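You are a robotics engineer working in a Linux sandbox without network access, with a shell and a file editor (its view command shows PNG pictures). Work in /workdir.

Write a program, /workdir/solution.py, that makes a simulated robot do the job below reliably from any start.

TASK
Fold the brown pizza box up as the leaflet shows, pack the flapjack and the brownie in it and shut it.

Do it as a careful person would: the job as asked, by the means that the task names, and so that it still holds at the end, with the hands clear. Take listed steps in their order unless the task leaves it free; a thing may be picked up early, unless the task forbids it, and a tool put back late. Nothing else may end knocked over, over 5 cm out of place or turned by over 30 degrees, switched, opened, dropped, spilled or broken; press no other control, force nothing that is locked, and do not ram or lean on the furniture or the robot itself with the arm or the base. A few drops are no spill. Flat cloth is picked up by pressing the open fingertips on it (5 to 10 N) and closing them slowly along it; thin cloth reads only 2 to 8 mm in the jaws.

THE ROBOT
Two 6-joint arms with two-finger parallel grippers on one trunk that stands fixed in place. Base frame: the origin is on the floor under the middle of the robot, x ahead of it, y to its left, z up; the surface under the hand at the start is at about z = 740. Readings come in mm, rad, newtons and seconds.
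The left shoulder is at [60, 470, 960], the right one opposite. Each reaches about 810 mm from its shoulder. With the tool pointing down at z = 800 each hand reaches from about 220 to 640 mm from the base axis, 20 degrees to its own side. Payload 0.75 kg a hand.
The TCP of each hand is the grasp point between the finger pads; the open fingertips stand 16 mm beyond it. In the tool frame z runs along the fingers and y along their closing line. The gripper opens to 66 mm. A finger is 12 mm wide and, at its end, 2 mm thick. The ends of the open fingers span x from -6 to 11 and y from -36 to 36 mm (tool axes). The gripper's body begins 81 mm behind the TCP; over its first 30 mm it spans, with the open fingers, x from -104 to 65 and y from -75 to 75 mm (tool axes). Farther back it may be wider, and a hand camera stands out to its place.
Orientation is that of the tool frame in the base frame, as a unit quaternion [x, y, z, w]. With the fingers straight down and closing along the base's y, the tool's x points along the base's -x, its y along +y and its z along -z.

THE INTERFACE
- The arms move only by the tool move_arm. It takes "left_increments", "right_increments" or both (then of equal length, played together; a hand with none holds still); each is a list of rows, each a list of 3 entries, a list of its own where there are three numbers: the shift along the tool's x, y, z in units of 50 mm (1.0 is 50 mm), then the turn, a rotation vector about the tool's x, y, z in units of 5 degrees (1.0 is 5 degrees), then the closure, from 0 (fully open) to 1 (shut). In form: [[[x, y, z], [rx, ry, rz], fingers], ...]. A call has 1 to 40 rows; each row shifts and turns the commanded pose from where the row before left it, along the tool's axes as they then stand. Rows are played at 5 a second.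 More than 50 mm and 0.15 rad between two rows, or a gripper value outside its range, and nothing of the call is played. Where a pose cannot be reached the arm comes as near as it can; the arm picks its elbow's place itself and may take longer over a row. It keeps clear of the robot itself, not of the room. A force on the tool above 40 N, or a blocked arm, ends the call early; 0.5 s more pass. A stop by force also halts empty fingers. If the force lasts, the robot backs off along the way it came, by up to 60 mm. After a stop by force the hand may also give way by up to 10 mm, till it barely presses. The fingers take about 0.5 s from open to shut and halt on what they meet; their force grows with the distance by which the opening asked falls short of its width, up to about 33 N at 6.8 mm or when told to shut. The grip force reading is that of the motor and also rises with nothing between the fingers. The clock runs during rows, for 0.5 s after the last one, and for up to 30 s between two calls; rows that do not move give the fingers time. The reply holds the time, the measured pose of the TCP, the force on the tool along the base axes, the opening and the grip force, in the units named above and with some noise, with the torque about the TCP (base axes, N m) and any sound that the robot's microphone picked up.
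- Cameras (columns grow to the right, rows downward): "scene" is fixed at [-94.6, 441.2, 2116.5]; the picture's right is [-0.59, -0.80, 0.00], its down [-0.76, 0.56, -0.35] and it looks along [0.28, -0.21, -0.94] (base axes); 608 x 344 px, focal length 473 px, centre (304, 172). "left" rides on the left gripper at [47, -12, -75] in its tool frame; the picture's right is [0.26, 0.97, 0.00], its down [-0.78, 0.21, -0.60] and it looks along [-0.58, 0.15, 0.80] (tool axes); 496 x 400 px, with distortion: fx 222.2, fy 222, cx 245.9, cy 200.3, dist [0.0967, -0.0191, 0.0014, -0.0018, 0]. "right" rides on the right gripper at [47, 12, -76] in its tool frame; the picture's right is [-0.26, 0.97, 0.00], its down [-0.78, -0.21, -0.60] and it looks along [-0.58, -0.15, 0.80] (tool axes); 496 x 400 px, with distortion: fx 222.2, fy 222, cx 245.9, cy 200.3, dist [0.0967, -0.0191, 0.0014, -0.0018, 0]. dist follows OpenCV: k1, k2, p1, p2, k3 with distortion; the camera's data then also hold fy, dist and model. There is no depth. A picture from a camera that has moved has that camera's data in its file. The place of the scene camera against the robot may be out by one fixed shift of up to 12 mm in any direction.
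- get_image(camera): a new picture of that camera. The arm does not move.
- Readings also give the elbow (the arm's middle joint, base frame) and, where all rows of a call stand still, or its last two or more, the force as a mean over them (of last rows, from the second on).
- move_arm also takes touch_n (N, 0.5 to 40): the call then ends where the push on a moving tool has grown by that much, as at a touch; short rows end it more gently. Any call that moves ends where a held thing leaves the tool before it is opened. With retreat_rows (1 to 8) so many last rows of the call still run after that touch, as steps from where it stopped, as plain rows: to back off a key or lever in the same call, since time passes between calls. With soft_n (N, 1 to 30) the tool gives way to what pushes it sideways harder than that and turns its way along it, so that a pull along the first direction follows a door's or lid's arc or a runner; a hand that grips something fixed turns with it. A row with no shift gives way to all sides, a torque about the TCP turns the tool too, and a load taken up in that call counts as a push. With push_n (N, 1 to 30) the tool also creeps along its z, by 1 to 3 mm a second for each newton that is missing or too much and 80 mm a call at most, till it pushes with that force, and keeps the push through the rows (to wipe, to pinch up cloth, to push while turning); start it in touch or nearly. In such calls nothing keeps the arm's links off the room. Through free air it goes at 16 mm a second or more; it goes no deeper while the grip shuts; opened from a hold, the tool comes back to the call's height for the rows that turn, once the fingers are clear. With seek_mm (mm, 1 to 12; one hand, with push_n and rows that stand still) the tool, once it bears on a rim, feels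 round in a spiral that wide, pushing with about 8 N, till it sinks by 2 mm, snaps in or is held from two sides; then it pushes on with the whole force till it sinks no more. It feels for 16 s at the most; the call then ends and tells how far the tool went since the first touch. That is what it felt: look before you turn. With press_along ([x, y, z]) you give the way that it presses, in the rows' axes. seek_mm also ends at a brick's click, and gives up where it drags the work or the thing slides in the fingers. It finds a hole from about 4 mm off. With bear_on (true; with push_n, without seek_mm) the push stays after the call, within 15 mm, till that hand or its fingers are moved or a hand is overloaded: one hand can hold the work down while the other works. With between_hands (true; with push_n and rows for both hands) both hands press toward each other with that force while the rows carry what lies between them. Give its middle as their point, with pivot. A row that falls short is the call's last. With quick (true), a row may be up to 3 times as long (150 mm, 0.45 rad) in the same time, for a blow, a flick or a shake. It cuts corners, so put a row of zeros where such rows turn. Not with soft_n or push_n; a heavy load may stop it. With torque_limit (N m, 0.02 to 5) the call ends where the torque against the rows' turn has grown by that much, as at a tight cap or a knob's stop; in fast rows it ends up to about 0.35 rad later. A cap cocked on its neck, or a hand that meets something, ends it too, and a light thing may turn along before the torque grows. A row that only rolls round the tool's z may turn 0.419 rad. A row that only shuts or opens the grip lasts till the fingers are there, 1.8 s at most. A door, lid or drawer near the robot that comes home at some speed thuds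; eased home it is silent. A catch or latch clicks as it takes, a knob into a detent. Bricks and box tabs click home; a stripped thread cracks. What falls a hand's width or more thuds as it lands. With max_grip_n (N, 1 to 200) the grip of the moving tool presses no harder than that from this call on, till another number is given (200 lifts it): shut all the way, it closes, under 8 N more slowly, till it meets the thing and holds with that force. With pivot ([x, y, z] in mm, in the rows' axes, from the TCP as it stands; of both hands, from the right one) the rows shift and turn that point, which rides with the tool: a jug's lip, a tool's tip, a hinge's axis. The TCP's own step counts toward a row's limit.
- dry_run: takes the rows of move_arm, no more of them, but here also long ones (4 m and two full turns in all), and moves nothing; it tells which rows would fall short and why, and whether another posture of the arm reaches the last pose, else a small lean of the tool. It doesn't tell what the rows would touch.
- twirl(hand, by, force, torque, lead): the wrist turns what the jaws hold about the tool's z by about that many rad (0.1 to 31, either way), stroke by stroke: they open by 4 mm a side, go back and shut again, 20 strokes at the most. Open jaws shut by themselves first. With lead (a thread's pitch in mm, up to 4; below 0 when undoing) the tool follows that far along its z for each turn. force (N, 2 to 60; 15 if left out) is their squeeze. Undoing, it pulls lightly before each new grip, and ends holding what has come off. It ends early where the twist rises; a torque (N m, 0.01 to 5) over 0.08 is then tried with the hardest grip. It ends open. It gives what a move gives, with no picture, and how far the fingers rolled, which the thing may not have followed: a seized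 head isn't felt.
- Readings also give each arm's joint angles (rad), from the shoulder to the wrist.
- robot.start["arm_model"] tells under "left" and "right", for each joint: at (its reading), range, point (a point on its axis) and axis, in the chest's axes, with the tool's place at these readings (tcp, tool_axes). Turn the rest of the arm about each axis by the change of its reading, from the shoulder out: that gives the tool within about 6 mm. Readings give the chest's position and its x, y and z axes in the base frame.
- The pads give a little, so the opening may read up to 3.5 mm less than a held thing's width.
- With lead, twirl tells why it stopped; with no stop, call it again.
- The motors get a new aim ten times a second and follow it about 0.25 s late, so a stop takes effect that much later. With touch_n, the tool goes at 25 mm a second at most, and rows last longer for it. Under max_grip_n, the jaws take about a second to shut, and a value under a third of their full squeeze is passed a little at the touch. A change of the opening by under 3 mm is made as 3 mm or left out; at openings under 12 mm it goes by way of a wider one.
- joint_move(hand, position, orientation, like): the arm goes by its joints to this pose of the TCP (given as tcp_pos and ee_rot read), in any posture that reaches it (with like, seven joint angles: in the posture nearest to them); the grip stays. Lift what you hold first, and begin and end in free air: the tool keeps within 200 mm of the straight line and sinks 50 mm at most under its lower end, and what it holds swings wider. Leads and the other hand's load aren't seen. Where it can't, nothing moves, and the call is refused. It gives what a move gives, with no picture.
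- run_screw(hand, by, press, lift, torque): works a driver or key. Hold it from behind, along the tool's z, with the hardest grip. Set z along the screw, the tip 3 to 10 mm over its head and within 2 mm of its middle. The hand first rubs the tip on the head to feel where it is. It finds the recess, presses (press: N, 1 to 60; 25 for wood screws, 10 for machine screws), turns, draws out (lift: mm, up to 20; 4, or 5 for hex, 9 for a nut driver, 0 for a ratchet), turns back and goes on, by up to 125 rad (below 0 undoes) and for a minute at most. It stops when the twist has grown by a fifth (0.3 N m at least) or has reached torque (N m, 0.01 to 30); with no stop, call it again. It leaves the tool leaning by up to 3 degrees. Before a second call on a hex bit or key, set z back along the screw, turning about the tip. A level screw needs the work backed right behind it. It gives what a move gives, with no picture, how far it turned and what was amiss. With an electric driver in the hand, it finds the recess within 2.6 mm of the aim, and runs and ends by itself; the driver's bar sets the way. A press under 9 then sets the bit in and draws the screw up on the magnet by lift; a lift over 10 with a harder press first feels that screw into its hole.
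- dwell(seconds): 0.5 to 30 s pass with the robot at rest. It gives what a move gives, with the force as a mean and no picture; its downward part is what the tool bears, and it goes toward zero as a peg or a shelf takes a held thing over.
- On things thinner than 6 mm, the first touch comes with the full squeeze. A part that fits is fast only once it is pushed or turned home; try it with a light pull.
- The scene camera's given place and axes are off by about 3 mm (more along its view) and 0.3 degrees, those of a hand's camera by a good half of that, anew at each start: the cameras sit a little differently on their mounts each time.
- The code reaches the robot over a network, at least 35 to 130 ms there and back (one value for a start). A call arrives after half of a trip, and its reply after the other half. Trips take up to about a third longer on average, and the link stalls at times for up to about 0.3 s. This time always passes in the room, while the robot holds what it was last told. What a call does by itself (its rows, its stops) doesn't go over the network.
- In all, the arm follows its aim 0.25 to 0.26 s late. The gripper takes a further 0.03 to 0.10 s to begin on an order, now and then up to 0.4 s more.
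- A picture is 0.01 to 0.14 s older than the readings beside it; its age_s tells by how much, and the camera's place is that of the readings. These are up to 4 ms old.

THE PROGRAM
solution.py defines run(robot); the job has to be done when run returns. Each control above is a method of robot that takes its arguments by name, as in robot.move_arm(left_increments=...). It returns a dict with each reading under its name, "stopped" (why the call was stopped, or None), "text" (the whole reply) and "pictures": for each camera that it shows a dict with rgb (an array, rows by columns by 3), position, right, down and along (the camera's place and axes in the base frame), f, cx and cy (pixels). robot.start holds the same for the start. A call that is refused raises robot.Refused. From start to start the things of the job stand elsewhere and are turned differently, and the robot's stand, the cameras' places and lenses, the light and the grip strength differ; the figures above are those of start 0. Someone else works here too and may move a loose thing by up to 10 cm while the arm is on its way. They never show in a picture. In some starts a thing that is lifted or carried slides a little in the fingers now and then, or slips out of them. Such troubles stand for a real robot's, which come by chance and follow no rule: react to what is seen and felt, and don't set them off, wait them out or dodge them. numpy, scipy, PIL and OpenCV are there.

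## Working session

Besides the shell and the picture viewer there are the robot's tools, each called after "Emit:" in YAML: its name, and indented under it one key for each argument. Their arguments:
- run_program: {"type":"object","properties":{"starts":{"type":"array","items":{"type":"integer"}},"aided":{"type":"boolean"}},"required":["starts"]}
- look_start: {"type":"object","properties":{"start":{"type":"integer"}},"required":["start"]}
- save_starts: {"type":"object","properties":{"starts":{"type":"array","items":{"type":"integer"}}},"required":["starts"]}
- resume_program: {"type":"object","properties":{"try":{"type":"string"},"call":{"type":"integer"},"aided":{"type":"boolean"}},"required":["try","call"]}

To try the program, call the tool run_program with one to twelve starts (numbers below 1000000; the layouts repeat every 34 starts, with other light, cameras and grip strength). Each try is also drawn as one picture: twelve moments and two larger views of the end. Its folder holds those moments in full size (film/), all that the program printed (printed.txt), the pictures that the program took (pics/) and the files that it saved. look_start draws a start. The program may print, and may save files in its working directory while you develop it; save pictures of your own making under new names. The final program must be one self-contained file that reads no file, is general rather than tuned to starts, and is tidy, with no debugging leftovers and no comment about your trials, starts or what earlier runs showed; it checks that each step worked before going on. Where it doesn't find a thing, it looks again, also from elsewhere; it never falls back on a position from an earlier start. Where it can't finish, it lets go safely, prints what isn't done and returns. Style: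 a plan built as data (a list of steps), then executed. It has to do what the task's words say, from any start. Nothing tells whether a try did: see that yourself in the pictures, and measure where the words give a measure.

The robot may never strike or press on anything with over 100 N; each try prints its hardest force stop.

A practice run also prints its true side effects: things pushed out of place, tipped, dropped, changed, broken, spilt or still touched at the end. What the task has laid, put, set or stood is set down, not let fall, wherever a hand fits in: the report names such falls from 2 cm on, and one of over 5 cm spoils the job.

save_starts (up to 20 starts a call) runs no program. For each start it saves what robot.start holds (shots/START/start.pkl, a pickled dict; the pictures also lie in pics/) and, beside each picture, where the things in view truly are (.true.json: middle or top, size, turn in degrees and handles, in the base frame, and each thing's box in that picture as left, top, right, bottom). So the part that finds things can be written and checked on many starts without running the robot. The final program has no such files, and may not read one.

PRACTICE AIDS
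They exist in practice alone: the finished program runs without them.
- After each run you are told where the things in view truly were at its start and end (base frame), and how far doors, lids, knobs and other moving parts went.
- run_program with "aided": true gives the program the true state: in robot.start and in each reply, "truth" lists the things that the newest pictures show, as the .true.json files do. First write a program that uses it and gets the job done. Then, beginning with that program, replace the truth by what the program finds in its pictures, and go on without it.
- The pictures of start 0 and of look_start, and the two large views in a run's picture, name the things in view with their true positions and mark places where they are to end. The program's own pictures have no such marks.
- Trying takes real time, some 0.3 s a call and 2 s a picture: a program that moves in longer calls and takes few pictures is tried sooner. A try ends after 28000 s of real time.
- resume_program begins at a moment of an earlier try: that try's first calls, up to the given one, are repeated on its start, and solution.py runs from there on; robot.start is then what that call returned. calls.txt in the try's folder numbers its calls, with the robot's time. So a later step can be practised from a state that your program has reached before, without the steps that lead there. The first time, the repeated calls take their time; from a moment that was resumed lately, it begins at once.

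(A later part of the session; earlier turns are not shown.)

View /tmp/m.png

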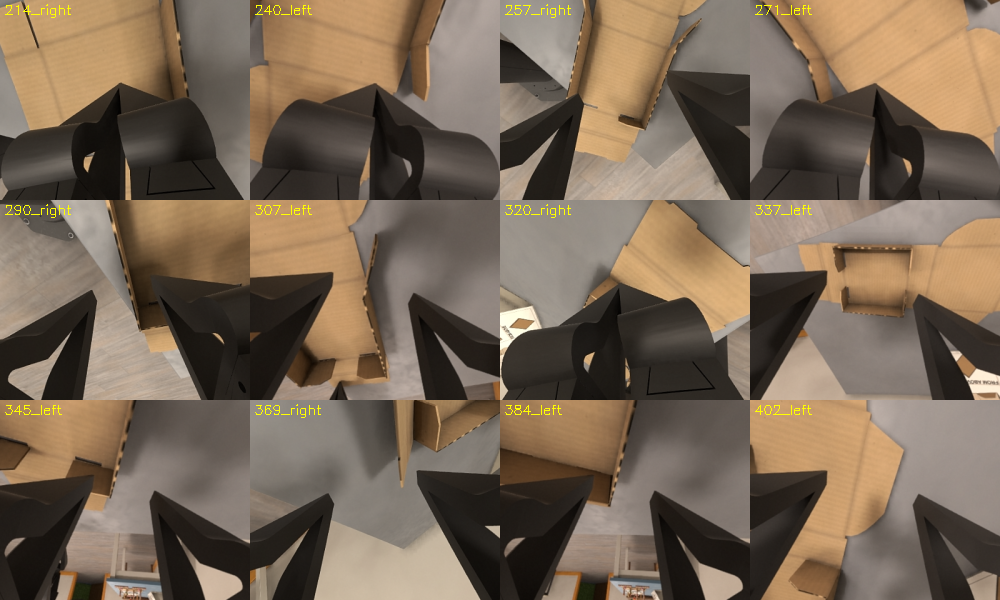

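```bash
cd /workdir; sed -n '110,400p' src/d_vision.py
```

```text
    parts = shape.parts(state)[shape.owner]

    def world(points, z):
        return apply(parts, with_column(points, z)[:, None])[:, 0]

    def pixels(points, z):
        return view.project(world(points, z), pose)

    middle = pixels(shape.rim, shape.thickness / 2)
    along = pixels(shape.rim + shape.normal[:, ::-1] * [-1, 1], shape.thickness / 2) - middle
    outward = unit(along[:, ::-1] * [-1, 1])
    facing = ((pixels(shape.rim + shape.normal, shape.thickness / 2) - middle) * outward).sum(1)
    outward *= np.sign(facing)[:, None]
    height = shape.thickness * (((pixels(shape.rim, shape.thickness) - middle) * outward).sum(1) > 0)
    at = pixels(shape.rim, height)
    covered = view.silhouette(shape, state, pose)
    shows = (abs(facing) > .12 * norm(along, axis=1)) & view.in_the_open(world(shape.rim, 0))
    for step in (2, 4):
        shows &= sample(covered, at + step * outward, 1) < .3
    shows &= (sample(view.light, at + 3 * outward, 0) > view.dark) & (sample(view.light, at - 3 * outward, 0) > 0)
    at, outward = at[shows], outward[shows]

    steps = np.arange(-reach - 3, reach + 3.1, .5)
    line = at[:, None] + outward[:, None] * steps[:, None]
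    brown, light = sample(view.brown, line), sample(view.light, line)
    clear = (brown[:, :-12] - brown[:, 12:] > .06) & (light[:, 12:] > view.dark)
    slope = np.where(clear, brown[:, 4:-8] - brown[:, 8:-4], 0)
    best, each = slope.argmax(1).clip(1, slope.shape[1] - 2), np.arange(len(at))
    before, peak, after = (slope[each, best + k] for k in (-1, 0, 1))
    found = (peak > .025) & (peak >= np.maximum(before, after))
    off = steps[6:-6][best] + .25 * (before - after) / np.minimum(before - 2 * peak + after, -1e-9)
    target = at + outward * np.where(found, off, np.nan)[:, None]
    return with_column(shape.rim, height)[shows], shape.owner[shows], outward, target


@dataclass
class Fit:
    state: np.ndarray
    cov: np.ndarray
    camera: np.ndarray
    camera_cov: np.ndarray
    due: int                           # points of the rim that ought to lie on an edge in the picture
    hits: int                          # those that do

    @property
    def share(self):
        return self.hits / max(self.due, 1)


def fit_outline(view, shape, state, cov, camera_spread, reaches):
    """The state of a thing and the pose of the camera that best explain its silhouette in a picture."""
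    size, pose = len(state), view.pose
    start = np.r_[state, np.zeros(6)]
    prior = np.diag(np.r_[np.zeros(size), np.asarray(camera_spread, float) ** -2])
    prior[:size, :size] = inv(cov)
    x, information, misses = start.copy(), prior, np.zeros(0)
    for reach in reaches:
        points, owner, outward, target = match_outline(view, shape, x[:size], pose @ from_vector(x[size:]), reach)
        found = np.isfinite(target[:, 0])
        misses = np.full(len(found), np.inf)
        if found.sum() < 8:
            break
        noise = max(.8, reach / 3)
        for _ in range(3):
            trials = x + .01 * np.vstack([np.zeros(len(x)), np.eye(len(x))])
            world = apply(shape.parts(trials[:, :size])[:, owner[found]], points[found, None])[..., 0, :]
            cameras = pose @ np.array([from_vector(v) for v in trials[:, size:]])
            errors = ((view.project(world, cameras) - target[found]) * outward[found]).sum(-1)
            slopes = (errors[1:] - errors[0]) / .01
            weights = 1 / (1 + (errors[0] / max(.6, reach / 5)) ** 2) / noise ** 2
            information = prior + (slopes * weights) @ slopes.T
            x -= np.linalg.solve(information, slopes @ (weights * errors[0]) + prior @ (x - start))
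        misses[found] = abs(errors[0])
    cov = inv(information)
    return Fit(x[:size], cov[:size, :size], pose @ from_vector(x[size:]), cov[size:, size:], len(misses),
               int((misses < 1.3).sum()))


def table_map(views):
    """Colours on the map, as multiples of the table's own; not a number where no picture shows anything."""
    layers = [np.full(MAP.shape[:2] + (3,), np.nan)]
    for view in views:
        brown, light, rgb = map(view.from_above, (view.brown, view.light, view.rgb))
        lit = (light > view.dark) & (norm(MAP - [400, 100], axis=-1) < 450)
        if lit.sum() > 300:
            grey = np.percentile(brown[lit], 20)
            shown = (light > view.dark) | (brown > grey + .1)
            layers.append(np.where(shown[..., None], rgb / np.median(rgb[lit & (brown <= grey + .01)], 0), np.nan))
    layers = np.sort(layers, 0)
    count = np.isfinite(layers).sum(0, keepdims=True)
    return sum(np.take_along_axis(layers, k, 0)[0] for k in (count // 2, (count - 1) // 2)) / 2


def brownness(colours):
    return (colours[..., 0] - colours[..., 2]) / (colours.sum(-1) + 1e-6)


def vote(values, level, width):
    """From -1 well below the level to 1 well above it, and 0 where nothing is known."""
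    return np.nan_to_num(np.clip((values - level) / width, -1, 1)).astype(np.float32)


def best_places(evidence, stencil, yaws, count, spacing):
    """The places (score, x, y, yaw) where a stencil, given for each yaw, agrees best with a map."""
    scores = np.array([cv2.filter2D(evidence, -1, stencil(yaw), borderType=cv2.BORDER_CONSTANT) for yaw in yaws])
    places = []
    for _ in range(count):
        k, i, j = np.unravel_index(scores.argmax(), scores.shape)
        places.append((scores[k, i, j], MAP_X[i], MAP_Y[j], yaws[k]))
        alike = abs(wrap(yaws - yaws[k])) < spacing[1]
        scores[alike[:, None, None] & (norm(MAP - MAP[i, j], axis=-1) < spacing[0])] = -np.inf
    return places


def footprint_stencil(shape, angles, fringe):
    """Weights that add up to 1 over the shape as seen from above, and to -1 over a fringe round it."""
    def stencil(yaw):
        borders = [outline[:, 1::-1] / CELL for outline in shape.outlines(shape.state(angles, (0, 0, yaw)))]
        half = int(max(abs(b).max() for b in borders) + fringe / CELL + 2)
        inside = np.zeros((2 * half + 1,) * 2, np.uint8)
        for border in borders:
            cv2.fillPoly(inside, [np.round((border + half) * 16).astype(np.int32)], 1, shift=4)
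        around = (ndimage.distance_transform_edt(1 - inside) <= fringe / CELL) & (inside == 0)
        return (inside / inside.sum() - around / around.sum()).astype(np.float32)
    return stencil


WIDE = (30, 30, 20, 12, 8, 5, 3, 3)
NARROW = (10, 10, 6, 4, 3, 3)
SCENE = [7, 7, 7, .3, .3, .3]          # how far a camera's pose may be out: the scene's,
LOOSE = [12, 12, 12, 4, 4, 4]          # a hand's before its arm is calibrated,
TIGHT = [1, 1, 1, .2, .2, .2]          # and after


def find_box(views, guesses, yaws, hand_spread):
    """The box, folded by one of these sets of angles, or None. The first view is the scene's."""
    evidence = vote(brownness(table_map(views)), .09, .03)
    best, most = None, 60
    for angles in guesses:
        for _, *place in best_places(evidence, footprint_stencil(BOX, angles, 40), yaws, 4, (60, 40)):
            box, score = Thing(BOX, place), 0
            box.expect_place(place, 25, 6)
            box.expect_angles({name: angle for name, angle in angles.items() if angle}, 3)
            for view in views:
                search = (hand_spread, WIDE) if view.arm else (SCENE, NARROW)
                fit = fit_outline(view, BOX, box.state, box.cov, *search)
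                score += fit.hits * fit.share ** 2
                if fit.hits > 25 and fit.share > .45:
                    box.state, box.cov = fit.state, fit.cov
            if score > most:
                best, most = box, score
    return best


def find_leaflet(colours):
    """A frame at the middle of the leaflet's lower edge, or None."""
    def stencil(yaw):
        cells = grid(*[np.arange(-70, 71) * CELL] * 2)
        deep, along = (cells @ turn('z', yaw)[:2, :2]).T
        within = abs(along) < LEAFLET_WIDTH / 2
        paper = within & (deep > 0) & (deep < 14)
        front = within & (deep < 0) & (deep > -24)
        ends = ~within & (abs(along) < LEAFLET_WIDTH / 2 + 50) & (abs(deep) < 14)
        weights = paper / paper.sum() - (front / front.sum() + ends / ends.sum()) / 2
        return weights.reshape(141, 141).astype(np.float32)

    score, *place = best_places(vote(colours[..., 2], 1.25, .2), stencil, np.arange(-90, 91, 1.5), 1, (0, 0))[0]
    return on_table(*place) if score > 1 else None


def likeliest_places(views, room, bar):
    """For each of a bar's shapes, the place on the table where the views show most of it, if they show enough."""
    cells = with_column(MAP.reshape(-1, 2), TABLE)
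    deep, along, _ = apply(inv(room.leaflet), cells).T
    beyond = (deep > -5) & (abs(along) < LEAFLET_WIDTH / 2 + deep / 3) | (room.support(cells) < -25)
    for shape in bar.shapes:
        layers = [view.from_above(view.alike, shape.thickness / 2 + 6) for view in views]
        evidence = np.nansum(layers, 0) / np.isfinite(layers).sum(0).clip(1)
        evidence[beyond.reshape(evidence.shape)] = -1
        stencil = footprint_stencil(shape, {}, 16)
        score, *place = best_places(evidence.astype(np.float32), stencil, np.arange(-90, 90, 6.), 1, (0, 0))[0]
        if score > .9:
            yield place


def coverage(view, guess):
    """How much of a bar a guess covers once it is fitted. One on its edge has to be plain to see to count."""
    fit = fit_outline(view, guess.shape, guess.state, guess.cov, TIGHT, NARROW)
    covered = view.alike[(view.silhouette(guess.shape, fit.state, fit.camera) > 0) & np.isfinite(view.alike)]
    if guess.shape is BAR:
        return covered.sum()
    return .8 * covered.sum() if covered.sum() > covered.size / 2 else -np.inf


def find_bar(views, room, bar):
    """Look for a bar in the views. Tells whether a hand's camera shows it."""
    views = [view.of_bar(bar, room.box) for view in views]
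    guesses = [Thing(shape, at).roughly(8, 6) for at in likeliest_places(views, room, bar) for shape in bar.shapes]
    found = max(guesses, key=lambda guess: coverage(views[-1], guess), default=None)
    for view in views if found else ():
        fit = fit_outline(view, found.shape, found.state, found.cov, TIGHT, NARROW)
        if view.arm and fit.hits >= 20 and fit.share > .55:
            found.state, found.cov, bar.shape, bar.lost = fit.state, fit.cov, found.shape, False
            room.put(bar, fit.state[:3])
    return not bar.lost


def calibrate(arms, views, blank):
    """Find joint offsets and camera mounts by which all hand views agree on the flat blank. Tells whether they do."""
    joints, camera, seat = [1, .4, .55, 3, 1.8, 3], [1.3, 1.3, 3, .15, .15, .15], [4.5, 4.5, 1.5, .25, .25]
    spread = np.r_[np.tile(joints + camera + seat, 2), 30, 30, 6]
    place = blank.state[:3].copy()
    x = np.zeros(len(spread))

    def adopt(x):
        for arm, part in zip(arms, x[:-3].reshape(2, -1)):
            arm.offset, arm.camera = part[:6].copy(), arm.mount @ from_vector(part[6:12])
            arm.seat = shift(*arm.shoulder) @ from_vector(np.r_[part[12:], 0]) @ shift(*-arm.shoulder)
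        blank.expect_place(place + x[-3:], .01, .001)

    def misfits(x):
        adopt(x)
        return np.concatenate([x / spread] + [weight @ to_vector(inv(blank.pose @ seen) @ view.pose)
                                              for view, seen, weight in sights])

    for reaches in (WIDE, WIDE[2:], NARROW):
        adopt(x)
        sights = []
        for view in views:
            fit = fit_outline(view, BOX, blank.state, blank.cov, [20, 20, 20, 5, 5, 5], reaches)
            if fit.hits > 40 and fit.share > .55:
                cov = fit.camera_cov + np.diag([.4] * 3 + [.1] * 3) ** 2
                sights.append((view, inv(blank.pose) @ fit.camera, np.linalg.cholesky(inv(cov)).T))
        result = optimize.least_squares(misfits, x, loss='soft_l1', f_scale=2, x_scale=spread)
        x = result.x
    adopt(x)
    agree = [view.arm for view in views if fit_outline(view, BOX, blank.state, blank.cov, TIGHT, (3, 3)).share > .6]
    return len(agree) >= .75 * len(views) and all(agree.count(arm) >= 4 for arm in arms)
```

```bash
cd /workdir; sed -n '1,20p;108,168p' src/c_box.py; sed -n '1,75p' src/e_rig.py; grep -n "def confirm" -A32 src/e_rig.py
```

```text
# ---------------------------------------------------------------- the things
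# Box frame: origin under the middle of the base, x to the right side wall, y toward the lid.

CARD = 3.0
PARKING = 6.0                          # what it costs to lay a bar aside, where a move of the box costs about 3
LID_MIDDLE = 235.0
LID_RAISED = 17.0                      # from this angle of the back wall on, fingers fit under the lid


@dataclass
class Panel:
    outline: np.ndarray                # on the flat blank
    parent: str = ''
    hinge: tuple = (0, 0, 0)           # a point of the crease, and the way from the panel across it

    @property
    def crease(self):
        """A frame on the table under the crease, its x pointing away from the panel."""
CARRIED_BALLS = np.vstack([BAR_BALLS, BAR_BALLS - abs(BAR_BALLS[:, 1:2]) * [0, 0, .25, 0]])     # an end may droop
# Weights for the logarithms of red, green and blue, over the table's, and a constant: 1 on that bar, 0 on card.
TINTS = {'flapjack': (-7.5, 14.4, -6.9, -.7), 'brownie': (5.7, -9.1, 3.4, 0)}


class Thing:
    """What is believed about one thing: its state and the covariance of that."""

    def __init__(self, shape, place):
        self.shape, self.state = shape, shape.state({}, place)
        self.cov = np.eye(len(self.state)) * 1e-6

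    @property
    def pose(self):
        return on_table(*self.state[:3])

    @property
    def angles(self):
        return dict(zip(self.shape.names, self.state[3:]))

    def expect(self, index, value, spread):
        self.state[index] = value
        self.cov[index], self.cov[:, index] = 0, 0
        self.cov[index, index] = np.square(spread)

    def expect_place(self, place, mm, degrees):
        self.expect([0, 1, 2], place, [mm, mm, degrees])

    def expect_angles(self, angles, spread):
        for name, angle in angles.items():
            self.expect(3 + self.shape.names.index(name), angle, spread)

    def roughly(self, mm, degrees, fold_degrees=0):
        """The same belief, but less sure of the place and of the creases that are folded."""
        belief = Thing(self.shape, self.state[:3])
        belief.expect_place(self.state[:3], mm, degrees)
        belief.expect_angles({name: angle for name, angle in self.angles.items() if abs(angle) > 3}, fold_degrees)
        return belief

    def balls(self):
        return self.shape.balls(self.state)


class Bar(Thing):
    def __init__(self, name):
        super().__init__(BAR, (400, 0, 0))
        self.name = name
        self.lost = True               # it may lie elsewhere
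        self.height = 0.0              # of what it lies on
        self.parking = PARKING
        self.handed_on = False         # it has been laid down for the other arm to take
        self.fallen = False            # it has slipped out of a hand and has not been laid down since

    @property
    def shapes(self):
        """The ways in which it may have come to rest."""
        return [BAR, BAR_ON_EDGE] if self.fallen else [BAR]

    @property
    def pose(self):
        return shift(z=self.height) @ super().pose


# ---------------------------------------------------------------- the room and moving about in it


class Room:
    """Where everything is."""

    def __init__(self, shoulders):
        self.shoulders = np.array(shoulders)
        self.leaflet = None            # a frame at the middle of its lower edge, x toward the wall
        self.box, self.bars = None, []
        self.cut_off = [np.zeros(3)]   # places on the table to which no way was found

    @property
    def lid_raised(self):
        return self.box.angles['back wall'] > LID_RAISED

    def clearance(self, balls, low=False):
        """The gap between each ball and the robot's mount, the leaflet and the wall. Low ones pass under the plate."""
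        x, y, z, r = np.moveaxis(balls, -1, 0)
        aside = np.hypot(x - self.shoulders[0, 0], abs(y) - abs(self.shoulders[0, 1]))
        plate = np.max([x - PLATE_FRONT, z - PLATE_TOP, abs(y) - PLATE_END], 0)
        gap = np.minimum(plate, np.maximum(aside - 95, z - self.shoulders[0, 2] - 50))
        gap = np.where(low, np.hypot(x, y) - PLATE_FRONT, gap)
        if self.leaflet is None:
            return np.minimum(gap, z - TABLE - LEAFLET_HEIGHT - 10) - r
        deep, along, high = np.moveaxis(apply(inv(self.leaflet), balls[..., :3]), -1, 0)
        board = np.maximum(high * sin(LEAFLET_LEAN) - deep * cos(LEAFLET_LEAN),
                           np.maximum(abs(along) - LEAFLET_WIDTH / 2, high - LEAFLET_HEIGHT))
        return np.minimum(gap, np.minimum(board - 10, TABLE_BACK - deep)) - r

    def support(self, points):
        """How far inside the table's edges these points lie."""
        deep, along, _ = np.moveaxis(apply(inv(self.leaflet), points), -1, 0)
        return np.minimum(np.minimum(deep - TABLE_FRONT, TABLE_BACK - deep), TABLE_END - abs(along))

    def put(self, bar, place):
        """Note where a bar lies, and whether that is on the card."""
        bar.expect_place(place, 4, 2)
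        flat = [outline[:, :2].astype(np.float32) for outline in BOX.outlines(self.box.state)
                if outline[:, 2].max() < TABLE + 12]
        points = apply(bar.pose, with_column(.8 * bar.shape.border[0], 0))[:, :2]
        bar.height = CARD * any(cv2.pointPolygonTest(outline, point, False) > 0 for outline in flat for point in points)

    def loose_balls(self, but=None):
        things = [thing for thing in [self.box] + self.bars if thing not in (None, but)]
        return np.vstack([[0, 0, 0, 0]] + [thing.balls() for thing in things])


def search_way(start, target, clear):
    """Postures from start to target with clear ways between them, found by growing branches from both ends; or None."""
    random, trees = np.random.default_rng(0), ([[start]], [[target]])
    for k in range(1200):
        own, other = trees[k % 2], trees[1 - k % 2]
        aim = np.clip((start + target) / 2 + random.normal(size=6) * [30, 30, 35, 50, 25, 70], *LIMITS)
        branch = min(own, key=lambda branch: norm(branch[-1] - aim))
        new = branch[-1] + 25 * unit(aim - branch[-1])
        if clear(branch[-1], new):
            own.append(branch + [new])
            near = min(other, key=lambda branch: norm(branch[-1] - new))
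            if clear(new, near[-1]):
                rest = (own[-1] + near[::-1])[::1 - k % 2 * 2]
                stops = [rest.pop(0)]
                while rest:
                    farthest = next((n for n in range(len(rest) - 1, 0, -1) if clear(stops[-1], rest[n])), 0)
                    stops, rest = stops + [rest[farthest]], rest[farthest + 1:]
                return stops
    return None


class Rig:
    """Both arms, their cameras and the room."""

    def __init__(self, robot):
228:    def confirm(self, arm, thing):
229-        """Correct a thing's place by what the hand's camera shows, till a picture needs no correction.
230-
231-        A view that has raised a doubt before, about a place where the thing was then found after all, is a poor one.
232-        """
233-        first = thing.state[:3].copy()
234-        for _ in range(3):
235-            belief, view = thing.roughly(4, 1.5, 6), self.look(arm)
236-            view = view.of_bar(thing, self.room.box) if isinstance(thing, Bar) else view
237-            fit = fit_outline(view, thing.shape, belief.state, belief.cov, TIGHT, NARROW)
238-            if fit.due < 20:
239-                return
240-            if fit.share < .45 or norm((fit.state[:3] - first)[:2]) > 16:
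241-                break
242-            thing.expect_place(fit.state[:3], 2, 1)
243-            if norm(fit.state[:2] - belief.state[:2]) < 2.5:
244-                return
245-        thing.expect_place(first, 4, 2)
246-        doubt = np.r_[first, arm.q / 2]
247-        if all(norm(doubt - earlier) > 8 for earlier in self.doubts):
248-            self.doubts.append(doubt)
249-            raise Trouble('a thing is not where it was')
250-
251-    def look_over(self, target, aside=(0, 0), height=340):
252-        """A view of the target from as nearly above it, or above a point beside it, as a hand can get."""
253-        options = []
254-        for arm in self.arms:
255-            q = self.viewpoints(arm, target, [height, height + 70], [0, 10, 20, 32, 45])
256-            off = norm((arm.forward(q) @ arm.camera)[:, :2, 3] - target[:2] - aside, axis=1)
257-            options += zip(off + norm(q - arm.goal, axis=1) / 3, itertools.repeat(arm), q)
258-        if not options:
259-            raise Trouble('no place to look from')
260-        _, arm, q = min(options, key=lambda option: option[0])
```

```bash
cd /workdir; cat dev/recal.py; grep -n "left the tool" runs/113_start184/calls.txt | cut -c1-200; sed -n '495,530p' runs/113_start184/calls.txt | cut -c1-110
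```

```text
"""recal.py RUNDIR START: rebuild the calibration of a final-build run from its pictures -> RUNDIR/rig.pkl"""
from off import *
def files(d): return sorted(glob.glob(d+'/pics/*.png'),key=lambda f:int(f.split('/')[-1].split('_')[0]))
def view(f,rig): return View(util.loadpic(f),{a.name:a for a in rig.arms}.get(f[:-4].split('_')[-1]))
def recal(d,i):
    r=R();r.start=util.start(i);rig=Rig(r);fs=files(d);room=rig.room
    first=[view(f'{d}/pics/000_{n}.png',rig) for n in ('scene','left','right')]
    scene=view(fs[3],rig)
    room.box=find_box([scene]+first,[{}],np.arange(-180,180,6.),LOOSE)
    views=[view(f,rig) for f in fs[4:16]]
    print(calibrate(rig.arms,views,room.box));room.leaflet=find_leaflet(table_map([scene]+views))
    for n in TINTS:
        b=Bar(n);print(find_bar([scene]+views,room,b),b.state);room.bars.append(b)
    def thing(t): return dict(vars(t),shape=t.shape is BOX)
    pickle.dump(dict(calls=0,arms=[dict(vars(a)) for a in rig.arms],leaflet=room.leaflet,box=thing(room.box),bars=[thing(b) for b in room.bars],left=15,old={}),open(d+'/state0.pkl','wb'))
if __name__=='__main__': recal(sys.argv[1],int(sys.argv[2]))
495 1400.5 s move_arm
496 1404.1 s move_arm
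497 1404.2 s get_image
498 1407.1 s move_arm
499 1411.4 s move_arm
500 1411.5 s get_image
501 1415.1 s move_arm
502 1417.9 s move_arm
503 1418.0 s get_image
504 1420.3 s move_arm
505 1423.7 s move_arm
506 1423.8 s get_image
507 1426.6 s move_arm
508 1429.5 s move_arm
509 1429.6 s get_image
510 1431.8 s move_arm
511 1439.0 s move_arm
512 1439.1 s get_image
513 1445.7 s move_arm
514 1449.6 s move_arm
515 1449.7 s get_image
516 1452.9 s move_arm
517 1457.2 s move_arm
518 1457.3 s get_image
519 1461.3 s move_arm
520 1461.6 s get_image
521 1466.4 s move_arm
522 1466.5 s get_image
523 1470.8 s move_arm
524 1479.7 s move_arm
525 1479.9 s get_image
526 1483.8 s move_arm
527 1487.1 s move_arm
528 1487.1 s get_image
529 1490.4 s move_arm
530 1494.5 s move_arm
```

Emit:
save_starts:
  starts: [184]

```text
shots/184: start.pkl, pics/000_scene.true.json, pics/000_right.true.json, pics/000_left.true.json
```

```bash
cd /workdir; sed -n '20,108p' src/c_box.py; cat dev/off.py | head -60; cat dev/tail.py | head -70
```

```text
        """A frame on the table under the crease, its x pointing away from the panel."""
        return shift(*self.hinge[:2]) @ turn('z', self.hinge[2])


def both_sides(half):
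    return np.array(half + [(-x, y) for x, y in reversed(half)], float)


def blank_panels():
    panels = {
        'base': Panel(both_sides([(86.5, -91.5), (86.5, 91.5)])),
        'front wall': Panel(both_sides([(88, -148.5), (88, -91.5)]), 'base', (0, -91.5, 90)),
        'wall top': Panel(both_sides([(84.2, -155.4), (84.2, -148.5)]), 'front wall', (0, -148.5, 90)),
        'inner wall': Panel(both_sides([(34, -211.5), (35, -214.5), (63, -214.5), (64, -211.5), (81.4, -211.5),
                                        (84.2, -155.4)]), 'wall top', (0, -155.4, 90)),
        'back wall': Panel(both_sides([(88, 91.5), (88, 148.5)]), 'base', (0, 91.5, -90)),
        'lid': Panel(both_sides([(83.5, 148.5), (83.5, 322)]), 'back wall', (0, 148.5, -90)),
        'flap': Panel(both_sides([(78.3, 322), (66.4, 372)]), 'lid', (0, 322, -90)),
    }
    wall = np.array([(86.5, -88.3), (144.2, -88.3), (144.2, 88.3), (86.5, 88.3)])
    ear = np.array([(89, 88.3), (142.4, 88.3), (142.4, 126.5), (132.5, 148.2), (89, 148.2)])
    wing = np.array([(82, 154), (92, 156.7), (104, 164.3), (115.5, 178.5), (124, 192.5), (132, 209.5), (132, 296.5),
                     (82, 316.3)])
    for side, u in (('right', 1), ('left', -1)):
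        panels[f'{side} wall'] = Panel(wall * [u, 1], 'base', (86.5 * u, 0, 90 + 90 * u))
        panels[f'{side} wing'] = Panel(wing * [u, 1], 'lid', (82 * u, 250, 90 + 90 * u))
        for end, v in (('back', 1), ('front', -1)):
            panels[f'{side} {end} ear'] = Panel(ear * [u, v], f'{side} wall', (86.5 * u, 88.3 * v, -90 * v))
    return panels


def rim(outline, spacing, inset=0.0):
    """Points along an outline, and the way outward at each."""
    ahead = np.roll(outline, -1, 0)
    sense = np.sign((outline[:, 0] * ahead[:, 1] - outline[:, 1] * ahead[:, 0]).sum())
    points, normals = [], []
    for a, b in zip(outline, ahead):
        length, along = norm(b - a), unit(b - a)
        if length > 3 * inset:
            for s in np.linspace(inset, length - inset, int((length - 2 * inset) / spacing + 1.5)):
                points.append(a + along * s)
                normals.append(sense * np.array([along[1], -along[0]]))
    return np.array(points), np.array(normals)


def with_column(points, value):
    return np.c_[points, np.broadcast_to(value, len(points))]


class Shape:
    """Flat panels joined by creases. Its state is x, y, yaw and one angle for each panel."""

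    def __init__(self, panels, thickness):
        self.panels, self.thickness, self.names = panels, thickness, list(panels)
        self.pivots = [p.crease @ shift(z=thickness / 2) for p in panels.values()]
        rims = [rim(p.outline, 5, 3) for p in panels.values()]
        self.rim, self.normal = np.vstack([r[0] for r in rims]), np.vstack([r[1] for r in rims])
        self.owner = np.concatenate([np.full(len(r[0]), k) for k, r in enumerate(rims)])
        self.border = [rim(p.outline, 20)[0] for p in panels.values()]

    def parts(self, state):
        """For each panel, the pose that takes it from the flat blank to its place."""
        poses = {'': on_table(state[..., 0], state[..., 1], state[..., 2])}
        for k, ((name, panel), pivot) in enumerate(zip(self.panels.items(), self.pivots)):
            poses[name] = poses[panel.parent] @ pivot @ turn('y', state[..., 3 + k]) @ inv(pivot)
        return np.stack([poses[name] for name in self.names], -3)

    def state(self, angles, place=(0, 0, 0)):
        return np.r_[place, [angles.get(name, 0.0) for name in self.names]]

    def outlines(self, state):
        """For each panel, points round its underside where it is now."""
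        return [apply(part, with_column(border, 0)) for part, border in zip(self.parts(state), self.border)]

    def balls(self, state, without=()):
        points = []
        for name, pose, border in zip(self.names, self.parts(state), self.border):
            middle = border.mean(0)
            for scale in (1, .65, .3) if np.ptp(border, axis=0).min() > 100 else (1,):
                if name not in without:
                    points.append(apply(pose, with_column(middle + scale * (border - middle), self.thickness / 2)))
        return with_column(np.vstack(points), self.thickness / 2)


BOX = Shape(blank_panels(), CARD)
BAR = Shape({'bar': Panel(both_sides([(26, -62.5), (26, 62.5)]))}, 16.0)
BAR_ON_EDGE = Shape({'bar': Panel(both_sides([(7.5, -62.5), (7.5, 62.5)]))}, 50.0)      # less its rounded corners
BAR_BALLS = BAR.balls(BAR.state({})) - [0, 0, TABLE, 0]
CARRIED_BALLS = np.vstack([BAR_BALLS, BAR_BALLS - abs(BAR_BALLS[:, 1:2]) * [0, 0, .25, 0]])     # an end may droop
"""offline helpers"""
import sys,time,pickle,glob,json;sys.path.insert(0,'/workdir/dev')
import util,flatfit
from lib import *
np.set_printoptions(precision=1,suppress=True,linewidth=200)
class R: pass
def true_place(i): return place_of(flatfit.true_box(list(util.truth(i%34).values())))
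def mkbars(places):
    bars=[Bar(k) for k in TINTS]
    for b,p in zip(bars,places): b.state[:3]=p;b.lost=False
    return bars
def oldbar(v,k):
    t=Bar(list(TINTS)[k]);vars(t).update({k:x for k,x in v.items() if k!='shape'});return t
def load(run):
    r=R();r.start=pickle.load(open(run+'/start.pkl','rb'));rig=Rig(r);arms={a.name:a for a in rig.arms}
    return rig,[View(p,arms.get(n)) for p,n,q in pickle.load(open(run+'/views.pkl','rb'))]
def overlay(view,shape,state,pose=None,s=1):
    pose=view.pose if pose is None else pose
    im=cv2.resize(view.rgb.astype(np.uint8)[:,:,::-1],None,fx=s,fy=s,interpolation=cv2.INTER_CUBIC)
    pts,owner,out,tg=match_outline(view,shape,state,pose,3)
    u=view.project(apply(shape.parts(state)[owner],pts[:,None])[:,0],pose)
    for p,t in zip(u,tg):
        ok=np.isfinite(t[0]) and norm(t-p)<1.3
        cv2.circle(im,(int((p[0]+.5)*s),int((p[1]+.5)*s)),1 if s>1 else 0,(0,255,0) if ok else (0,0,255),-1)
    return im
def mont(ims,cols,out='/tmp/m.png'):
    H=max(i.shape[0] for i in ims);W=max(i.shape[1] for i in ims);M=np.zeros((-(-len(ims)//cols)*H,cols*W,3),np.uint8)
    for k,im in enumerate(ims): M[k//cols*H:k//cols*H+im.shape[0],k%cols*W:k%cols*W+im.shape[1]]=im
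    cv2.imwrite(out,M)
def loadcal(run):
    rig,views=load(run);c,p=pickle.load(open(run+'/cal.pkl','rb'))
    for a,(o,cam,s) in zip(rig.arms,c): a.offset,a.camera,a.seat=o,cam,s
    rig.room.box=Thing(BOX,p);return rig,views
RUNS=sorted(r[:-8] for r in glob.glob('runs/04[56]_start*/cal.pkl'))
def loadroom(run):
    rig,views=loadcal(run);l,e,b,bars=pickle.load(open(run+'/room.pkl','rb'));rig.room.leaflet=l;rig.room.bars=mkbars(bars);return rig,views
def truthrig(i):
    r=R();r.start=util.start(i);rig=Rig(r);l,b,bars=pickle.load(open('/workdir/dev/rooms.pkl','rb'))[i]
    rig.room.leaflet=l;rig.room.box=Thing(BOX,b);rig.room.bars=mkbars(bars)
    for a in rig.arms: a.q=a.goal=rig.home(a);a.tip=a.forward(a.q)
    return rig
def loadstate(run,k):
    d=pickle.load(open(sorted(glob.glob(f'/workdir/runs/{run}*'),key=len)[0]+f'/state{k}.pkl','rb'))
    def thing(v):
        t=Thing(BOX if v['shape'] else BAR,(0,0,0));vars(t).update({k:x for k,x in v.items() if k!='shape'});return t
    rig=Rig.__new__(Rig);rig.heard,rig.arms,rig.doubts='',[],[]
    for v in d['arms']:
        a=Arm.__new__(Arm);a.balks=[];vars(a).update(v);rig.arms.append(a)
    rig.room=Room([a.shoulder for a in rig.arms]);rig.room.leaflet=d['leaflet'];rig.room.box=thing(d['box'])
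    bars=[oldbar(b,k) for k,b in enumerate(d['bars'])];rig.room.bars=bars[:d.get('loose',2)]
    return rig,make_plan(*([Bar('flapjack'),Bar('brownie')]+bars)[-2:])[-d['left']:]
def pic(run,n,rig):
    f=glob.glob(f'/workdir/runs/{run}*/pics/{n:03d}_*.png')[0];name=f[:-4].split('_')[-1]
    return View(util.loadpic(f),{a.name:a for a in rig.arms}.get(name))
def drawmap(rig,boxes=(),pts=(),s=.42):
    "top view: x up, y left"
    im=np.full((int(1000*s),int(1500*s),3),255,np.uint8)
    def px(p): p=np.atleast_2d(p);return np.round(np.c_[(900-p[:,1])*s,(950-p[:,0])*s]).astype(np.int32)
    def poly(T,P,c,fill=False):
        q=px(apply(T,with_column(np.array(P,float),0)))


# ======================================================== development only
import pickle, base64, time, traceback, io
np.set_printoptions(precision=0, suppress=True, linewidth=200)
LOG = open('log.txt', 'w')
REF = {'': (0, 0), 'right side': (86.5, 0), 'left side': (-86.5, 0), 'back wall': (0, 91.5), 'front wall': (0, -91.5)}
SHORT = {'right side': 'RS', 'left side': 'LS', 'right back ear': 'rb', 'left back ear': 'lb', 'right front ear': 'rf', 'left front ear': 'lf', 'front wall': 'FW', 'wall top': 'WT', 'inner wall': 'IW', 'back wall': 'BW', 'lid': 'LID', 'lid flap': 'FL', 'right lid wing': 'rw', 'left lid wing': 'lw'}
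MINE = {'right wall': 'RS', 'left wall': 'LS', 'flap': 'FL', 'right wing': 'rw', 'left wing': 'lw'}
class Proxy:
    def __init__(s, robot, calls=0):
        s.robot, s.calls, s.last, s.start, s.truth, s.old = robot, calls, robot.start, robot.start, None, {}
        s.known, s.place, s.said = [], np.full(3, np.nan), []
    def __getattr__(s, name):
        def call(**kw):
            s.calls += 1
            reply = getattr(s.robot, name)(**kw)
            s.last = {**s.last, **reply}
            if reply.get('truth'):
                s.truth = reply['truth']; place = true_place_now()
                if np.isfinite(place).all(): s.place = place
                s.truth = list({x['name']: x for x in s.known + reply['truth']}.values()); s.known = s.truth
            if reply.get('stopped'): log('  STOPPED', reply['stopped'])
            for line in reply.get('text', '').splitlines():
                if not line.startswith(('time', 'left_', 'right_', 'chest', 'stopped in', 'left joints allow', 'right joints allow')) and name != 'get_image' and line.strip() and line not in s.said: log('  >', line[:200]); s.said += [line] * ('heard' not in line)
            return reply
        return call
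P = None
def log(*a): print(f"[{P.calls} {P.last['time_s']:.0f}s]", *a, file=LOG, flush=True)
def true_place(): return P.place
def true_place_now():
    t = {x['name'][16:]: x for x in P.truth or [] if x['name'].startswith('brown pizza box')}
    A = np.array([REF[k] for k in REF if k in t]); B = np.array([t[k].get('pivot', t[k]['centre'])[:2] for k in REF if k in t])
    if len(A) < 2: return np.full(3, np.nan)
    a = A - A.mean(0); b = B - B.mean(0); ang = atan((a[:, 0] * b[:, 1] - a[:, 1] * b[:, 0]).sum(), (a * b).sum())
    return np.r_[B.mean(0) - turn('z', ang)[:2, :2] @ A.mean(0), ang]
def true_angles():
    t = {x['name'][16:]: x for x in P.truth or [] if x['name'].startswith('brown pizza box')}
    return {SHORT[k]: t[k]['now'] for k in SHORT if k in t}
def changes():
    now = true_angles(); now.update(zip(('x', 'y', 'yaw'), true_place()))
    for x in P.truth or []:
        if x['name'] in ('flapjack', 'brownie'): now.update({x['name'][0] + k: v for k, v in zip(('x', 'y', 'z', 'yaw', 'tilt'), [*x['centre'], x['yaw'], x['tilt']])})
        if x['name'] == 'brown pizza box': now['tilt'] = x['tilt']
    out = {k: v for k, v in now.items() if abs(v - P.old.get(k, 0)) > 1.5}
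    P.old.update(out)
    return ' '.join(f'{k}={v:.0f}' for k, v in out.items())
def belief(rig):
    b = rig.room.box; t = true_angles(); mine = {MINE.get(k) or SHORT.get(k): v for k, v in b.angles.items()}
    if not t: return f'{b.state[:3]} ' + ' '.join(f'{k}={v:.0f}' for k, v in mine.items() if k and abs(v) > 3)
    return f'err {b.state[:3] - true_place()} ' + ' '.join(f'{k}:{mine[k]:.0f}/{v:.0f}' for k, v in t.items() if abs(mine[k] - v) > 2.5)
def wrap_fn(owner, name, before=None, after=None):
    f = getattr(owner, name) if owner else globals()[name]
    def g(*a, **k):
        if before: before(*a, **k)
        try: r = f(*a, **k)
        except Trouble as t:
            if not getattr(t, 'logged', 0): log(f'  TROUBLE in {name}: {t}', changes()); t.logged = 1
            raise
        if after: after(r, *a, **k)
        return r
    setattr(owner, name, g) if owner else globals().__setitem__(name, g)
def force(arm): return np.array(P.last[arm.name + '_wrist_force'])
def after_play(r, h, beat, *a, **k):
    if VERBOSE: log(f'   {h.arm.name[0]} {beat} lag{h.lag} F{h.frame[:3, :3].T @ force(h.arm)} w{h.arm.width:.0f}', f'H{a[0].lag} {h.frame[:3, :3].T @ force(a[0].arm)}' if a and beat in ('flick', 'tuck', 'roll') else '', changes())
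wrap_fn(Hand, 'play', after=after_play)
wrap_fn(Hand, 'come')
wrap_fn(Hand, 'hold_down', after=lambda r, h, *a, **k: VERBOSE and log(f'   held F{force(h.arm)} load{h.arm.load}', changes()))
wrap_fn(Crease, 'finger', after=lambda r, s, h: VERBOSE and log(f'    finger {np.array(r)} F{force(h.arm)}', changes()))
wrap_fn(Rig, 'confirm', after=lambda r, rig, arm, thing: VERBOSE and log(f'   {arm.name[0]} confirm', belief(rig) if thing.shape is BOX else thing.state[:3], changes()))
```

```bash
cd /workdir; ./py dev/recal.py runs/113_start184 184; awk '{printf "%s:%s%s ", $1,$2,substr($4,1,1)} END{print ""}' <(sed -n '440,494p' runs/113_start184/calls.txt); ls runs/113_start184/pics | grep png | awk -F_ '$1>=440' | tr '\n' ' ' | sed 's/.png//g'
```

```text
True
True [322.8 -76.9 -85.8   0. ]
True [ 496.3 -129.2  -50.5    0. ]
440:1257.9m 441:1261.8m 442:1261.9g 443:1265.7m 444:1269.0m 445:1269.1g 446:1272.1m 447:1272.4g 448:1276.6m 449:1276.7g 450:1280.3m 451:1285.6m 452:1285.7g 453:1290.4m 454:1295.4m 455:1295.5g 456:1299.8m 457:1305.0m 458:1305.1g 459:1309.8m 460:1314.1m 461:1314.2g 462:1317.8m 463:1323.1m 464:1323.2g 465:1327.8m 466:1330.7m 467:1330.8g 468:1333.0m 469:1336.5m 470:1336.5g 471:1339.4m 472:1342.3m 473:1342.3g 474:1344.6m 475:1351.8m 476:1351.9g 477:1358.5m 478:1363.0m 479:1363.1g 480:1363.3g 481:1366.7m 482:1370.1m 483:1371.0m 484:1373.0m 485:1376.4m 486:1379.8m 487:1379.9g 488:1383.1m 489:1383.3g 490:1388.1m 491:1388.1g 492:1392.4m 493:1396.7m 494:1396.8g 
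442_left 445_left 447_left 462_right 465_right 468_left 474_left 477_left 479_left 492_left 495_left 497_scene 499_left 502_left 505_left 508_left 511_left 514_left 517_left 520_right 524_left 527_left 530_right 531_right 538_right 540_scene 542_right 545_right 548_left 551_left 554_left 557_right 560_left 563_left 566_right 570_right 572_scene 574_right 577_right 580_right 583_right 585_scene 587_right 590_right 593_left 596_left 599_right 602_left 605_left 608_right 614_right 616_scene 618_right 621_left 624_left 627_left 630_right 633_left 636_left 639_right 642_left 644_scene 646_right 649_left 652_left 655_right 658_left 661_right 664_left 667_left 670_right 671_right 677_right 680_scene 682_right 685_left 688_left 691_left 694_right 697_right 700_left 703_left 706_right 709_right 711_scene 713_right 716_right 719_left 722_left 725_right 728_right 731_left 734_left 737_right 743_right 745_scene 747_right 750_right 753_left 756_left 759_right 762_left 765_left 768_right 771_right 774_right 
```

```bash
cd /workdir; cat > /tmp/v184.py <<'E'
import glob,cv2,numpy as np
fs=sorted([f for f in glob.glob('/workdir/runs/113_start184/pics/*.png')],key=lambda f:int(f.split('/')[-1].split('_')[0]))
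n=[int(f.split('/')[-1].split('_')[0]) for f in fs]
sel=[f for f,k in zip(fs,n) if 445<=k<=502][:15]
t=[]
for f in sel:
    im=cv2.resize(cv2.imread(f),(220,176),interpolation=cv2.INTER_AREA);cv2.putText(im,f.split('/')[-1][:-4],(4,14),0,.45,(0,255,255),1);t.append(im)
t+=[t[0]*0]*(15-len(t))
cv2.imwrite('/tmp/m.png',np.vstack([np.hstack(t[k:k+5]) for k in (0,5,10)]))
E
python3 /tmp/v184.py; awk '$4=="get_image"{printf "%s ",$1}' runs/113_start184/calls.txt | tr ' ' '\n' | awk '$1>395 && $1<450' | tr '\n' ' '; python3 - <<'E'
import glob
fs=sorted(glob.glob('/workdir/runs/113_start184/pics/*.png'),key=lambda f:int(f.split('/')[-1].split('_')[0]))[3:]
calls=[l.split() for l in open('/workdir/runs/113_start184/calls.txt') if 'get_image' in l]
print(len(fs),len(calls));print([(f.split('/')[-1][:-4],c[0],c[1]) for f,c in zip(fs,calls) if 440<=int(f.split('/')[-1].split('_')[0])<=502])
E
```

```text
397 399 413 416 419 425 428 430 442 445 447 449 189 189
[('442_left', '394', '1134.0'), ('445_left', '397', '1144.8'), ('447_left', '399', '1146.2'), ('462_right', '413', '1181.8'), ('465_right', '416', '1189.5'), ('468_left', '419', '1201.1'), ('474_left', '425', '1215.7'), ('477_left', '428', '1223.5'), ('479_left', '430', '1224.8'), ('492_left', '442', '1261.9'), ('495_left', '445', '1269.1'), ('497_scene', '447', '1272.4'), ('499_left', '449', '1276.7'), ('502_left', '452', '1285.7')]
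```

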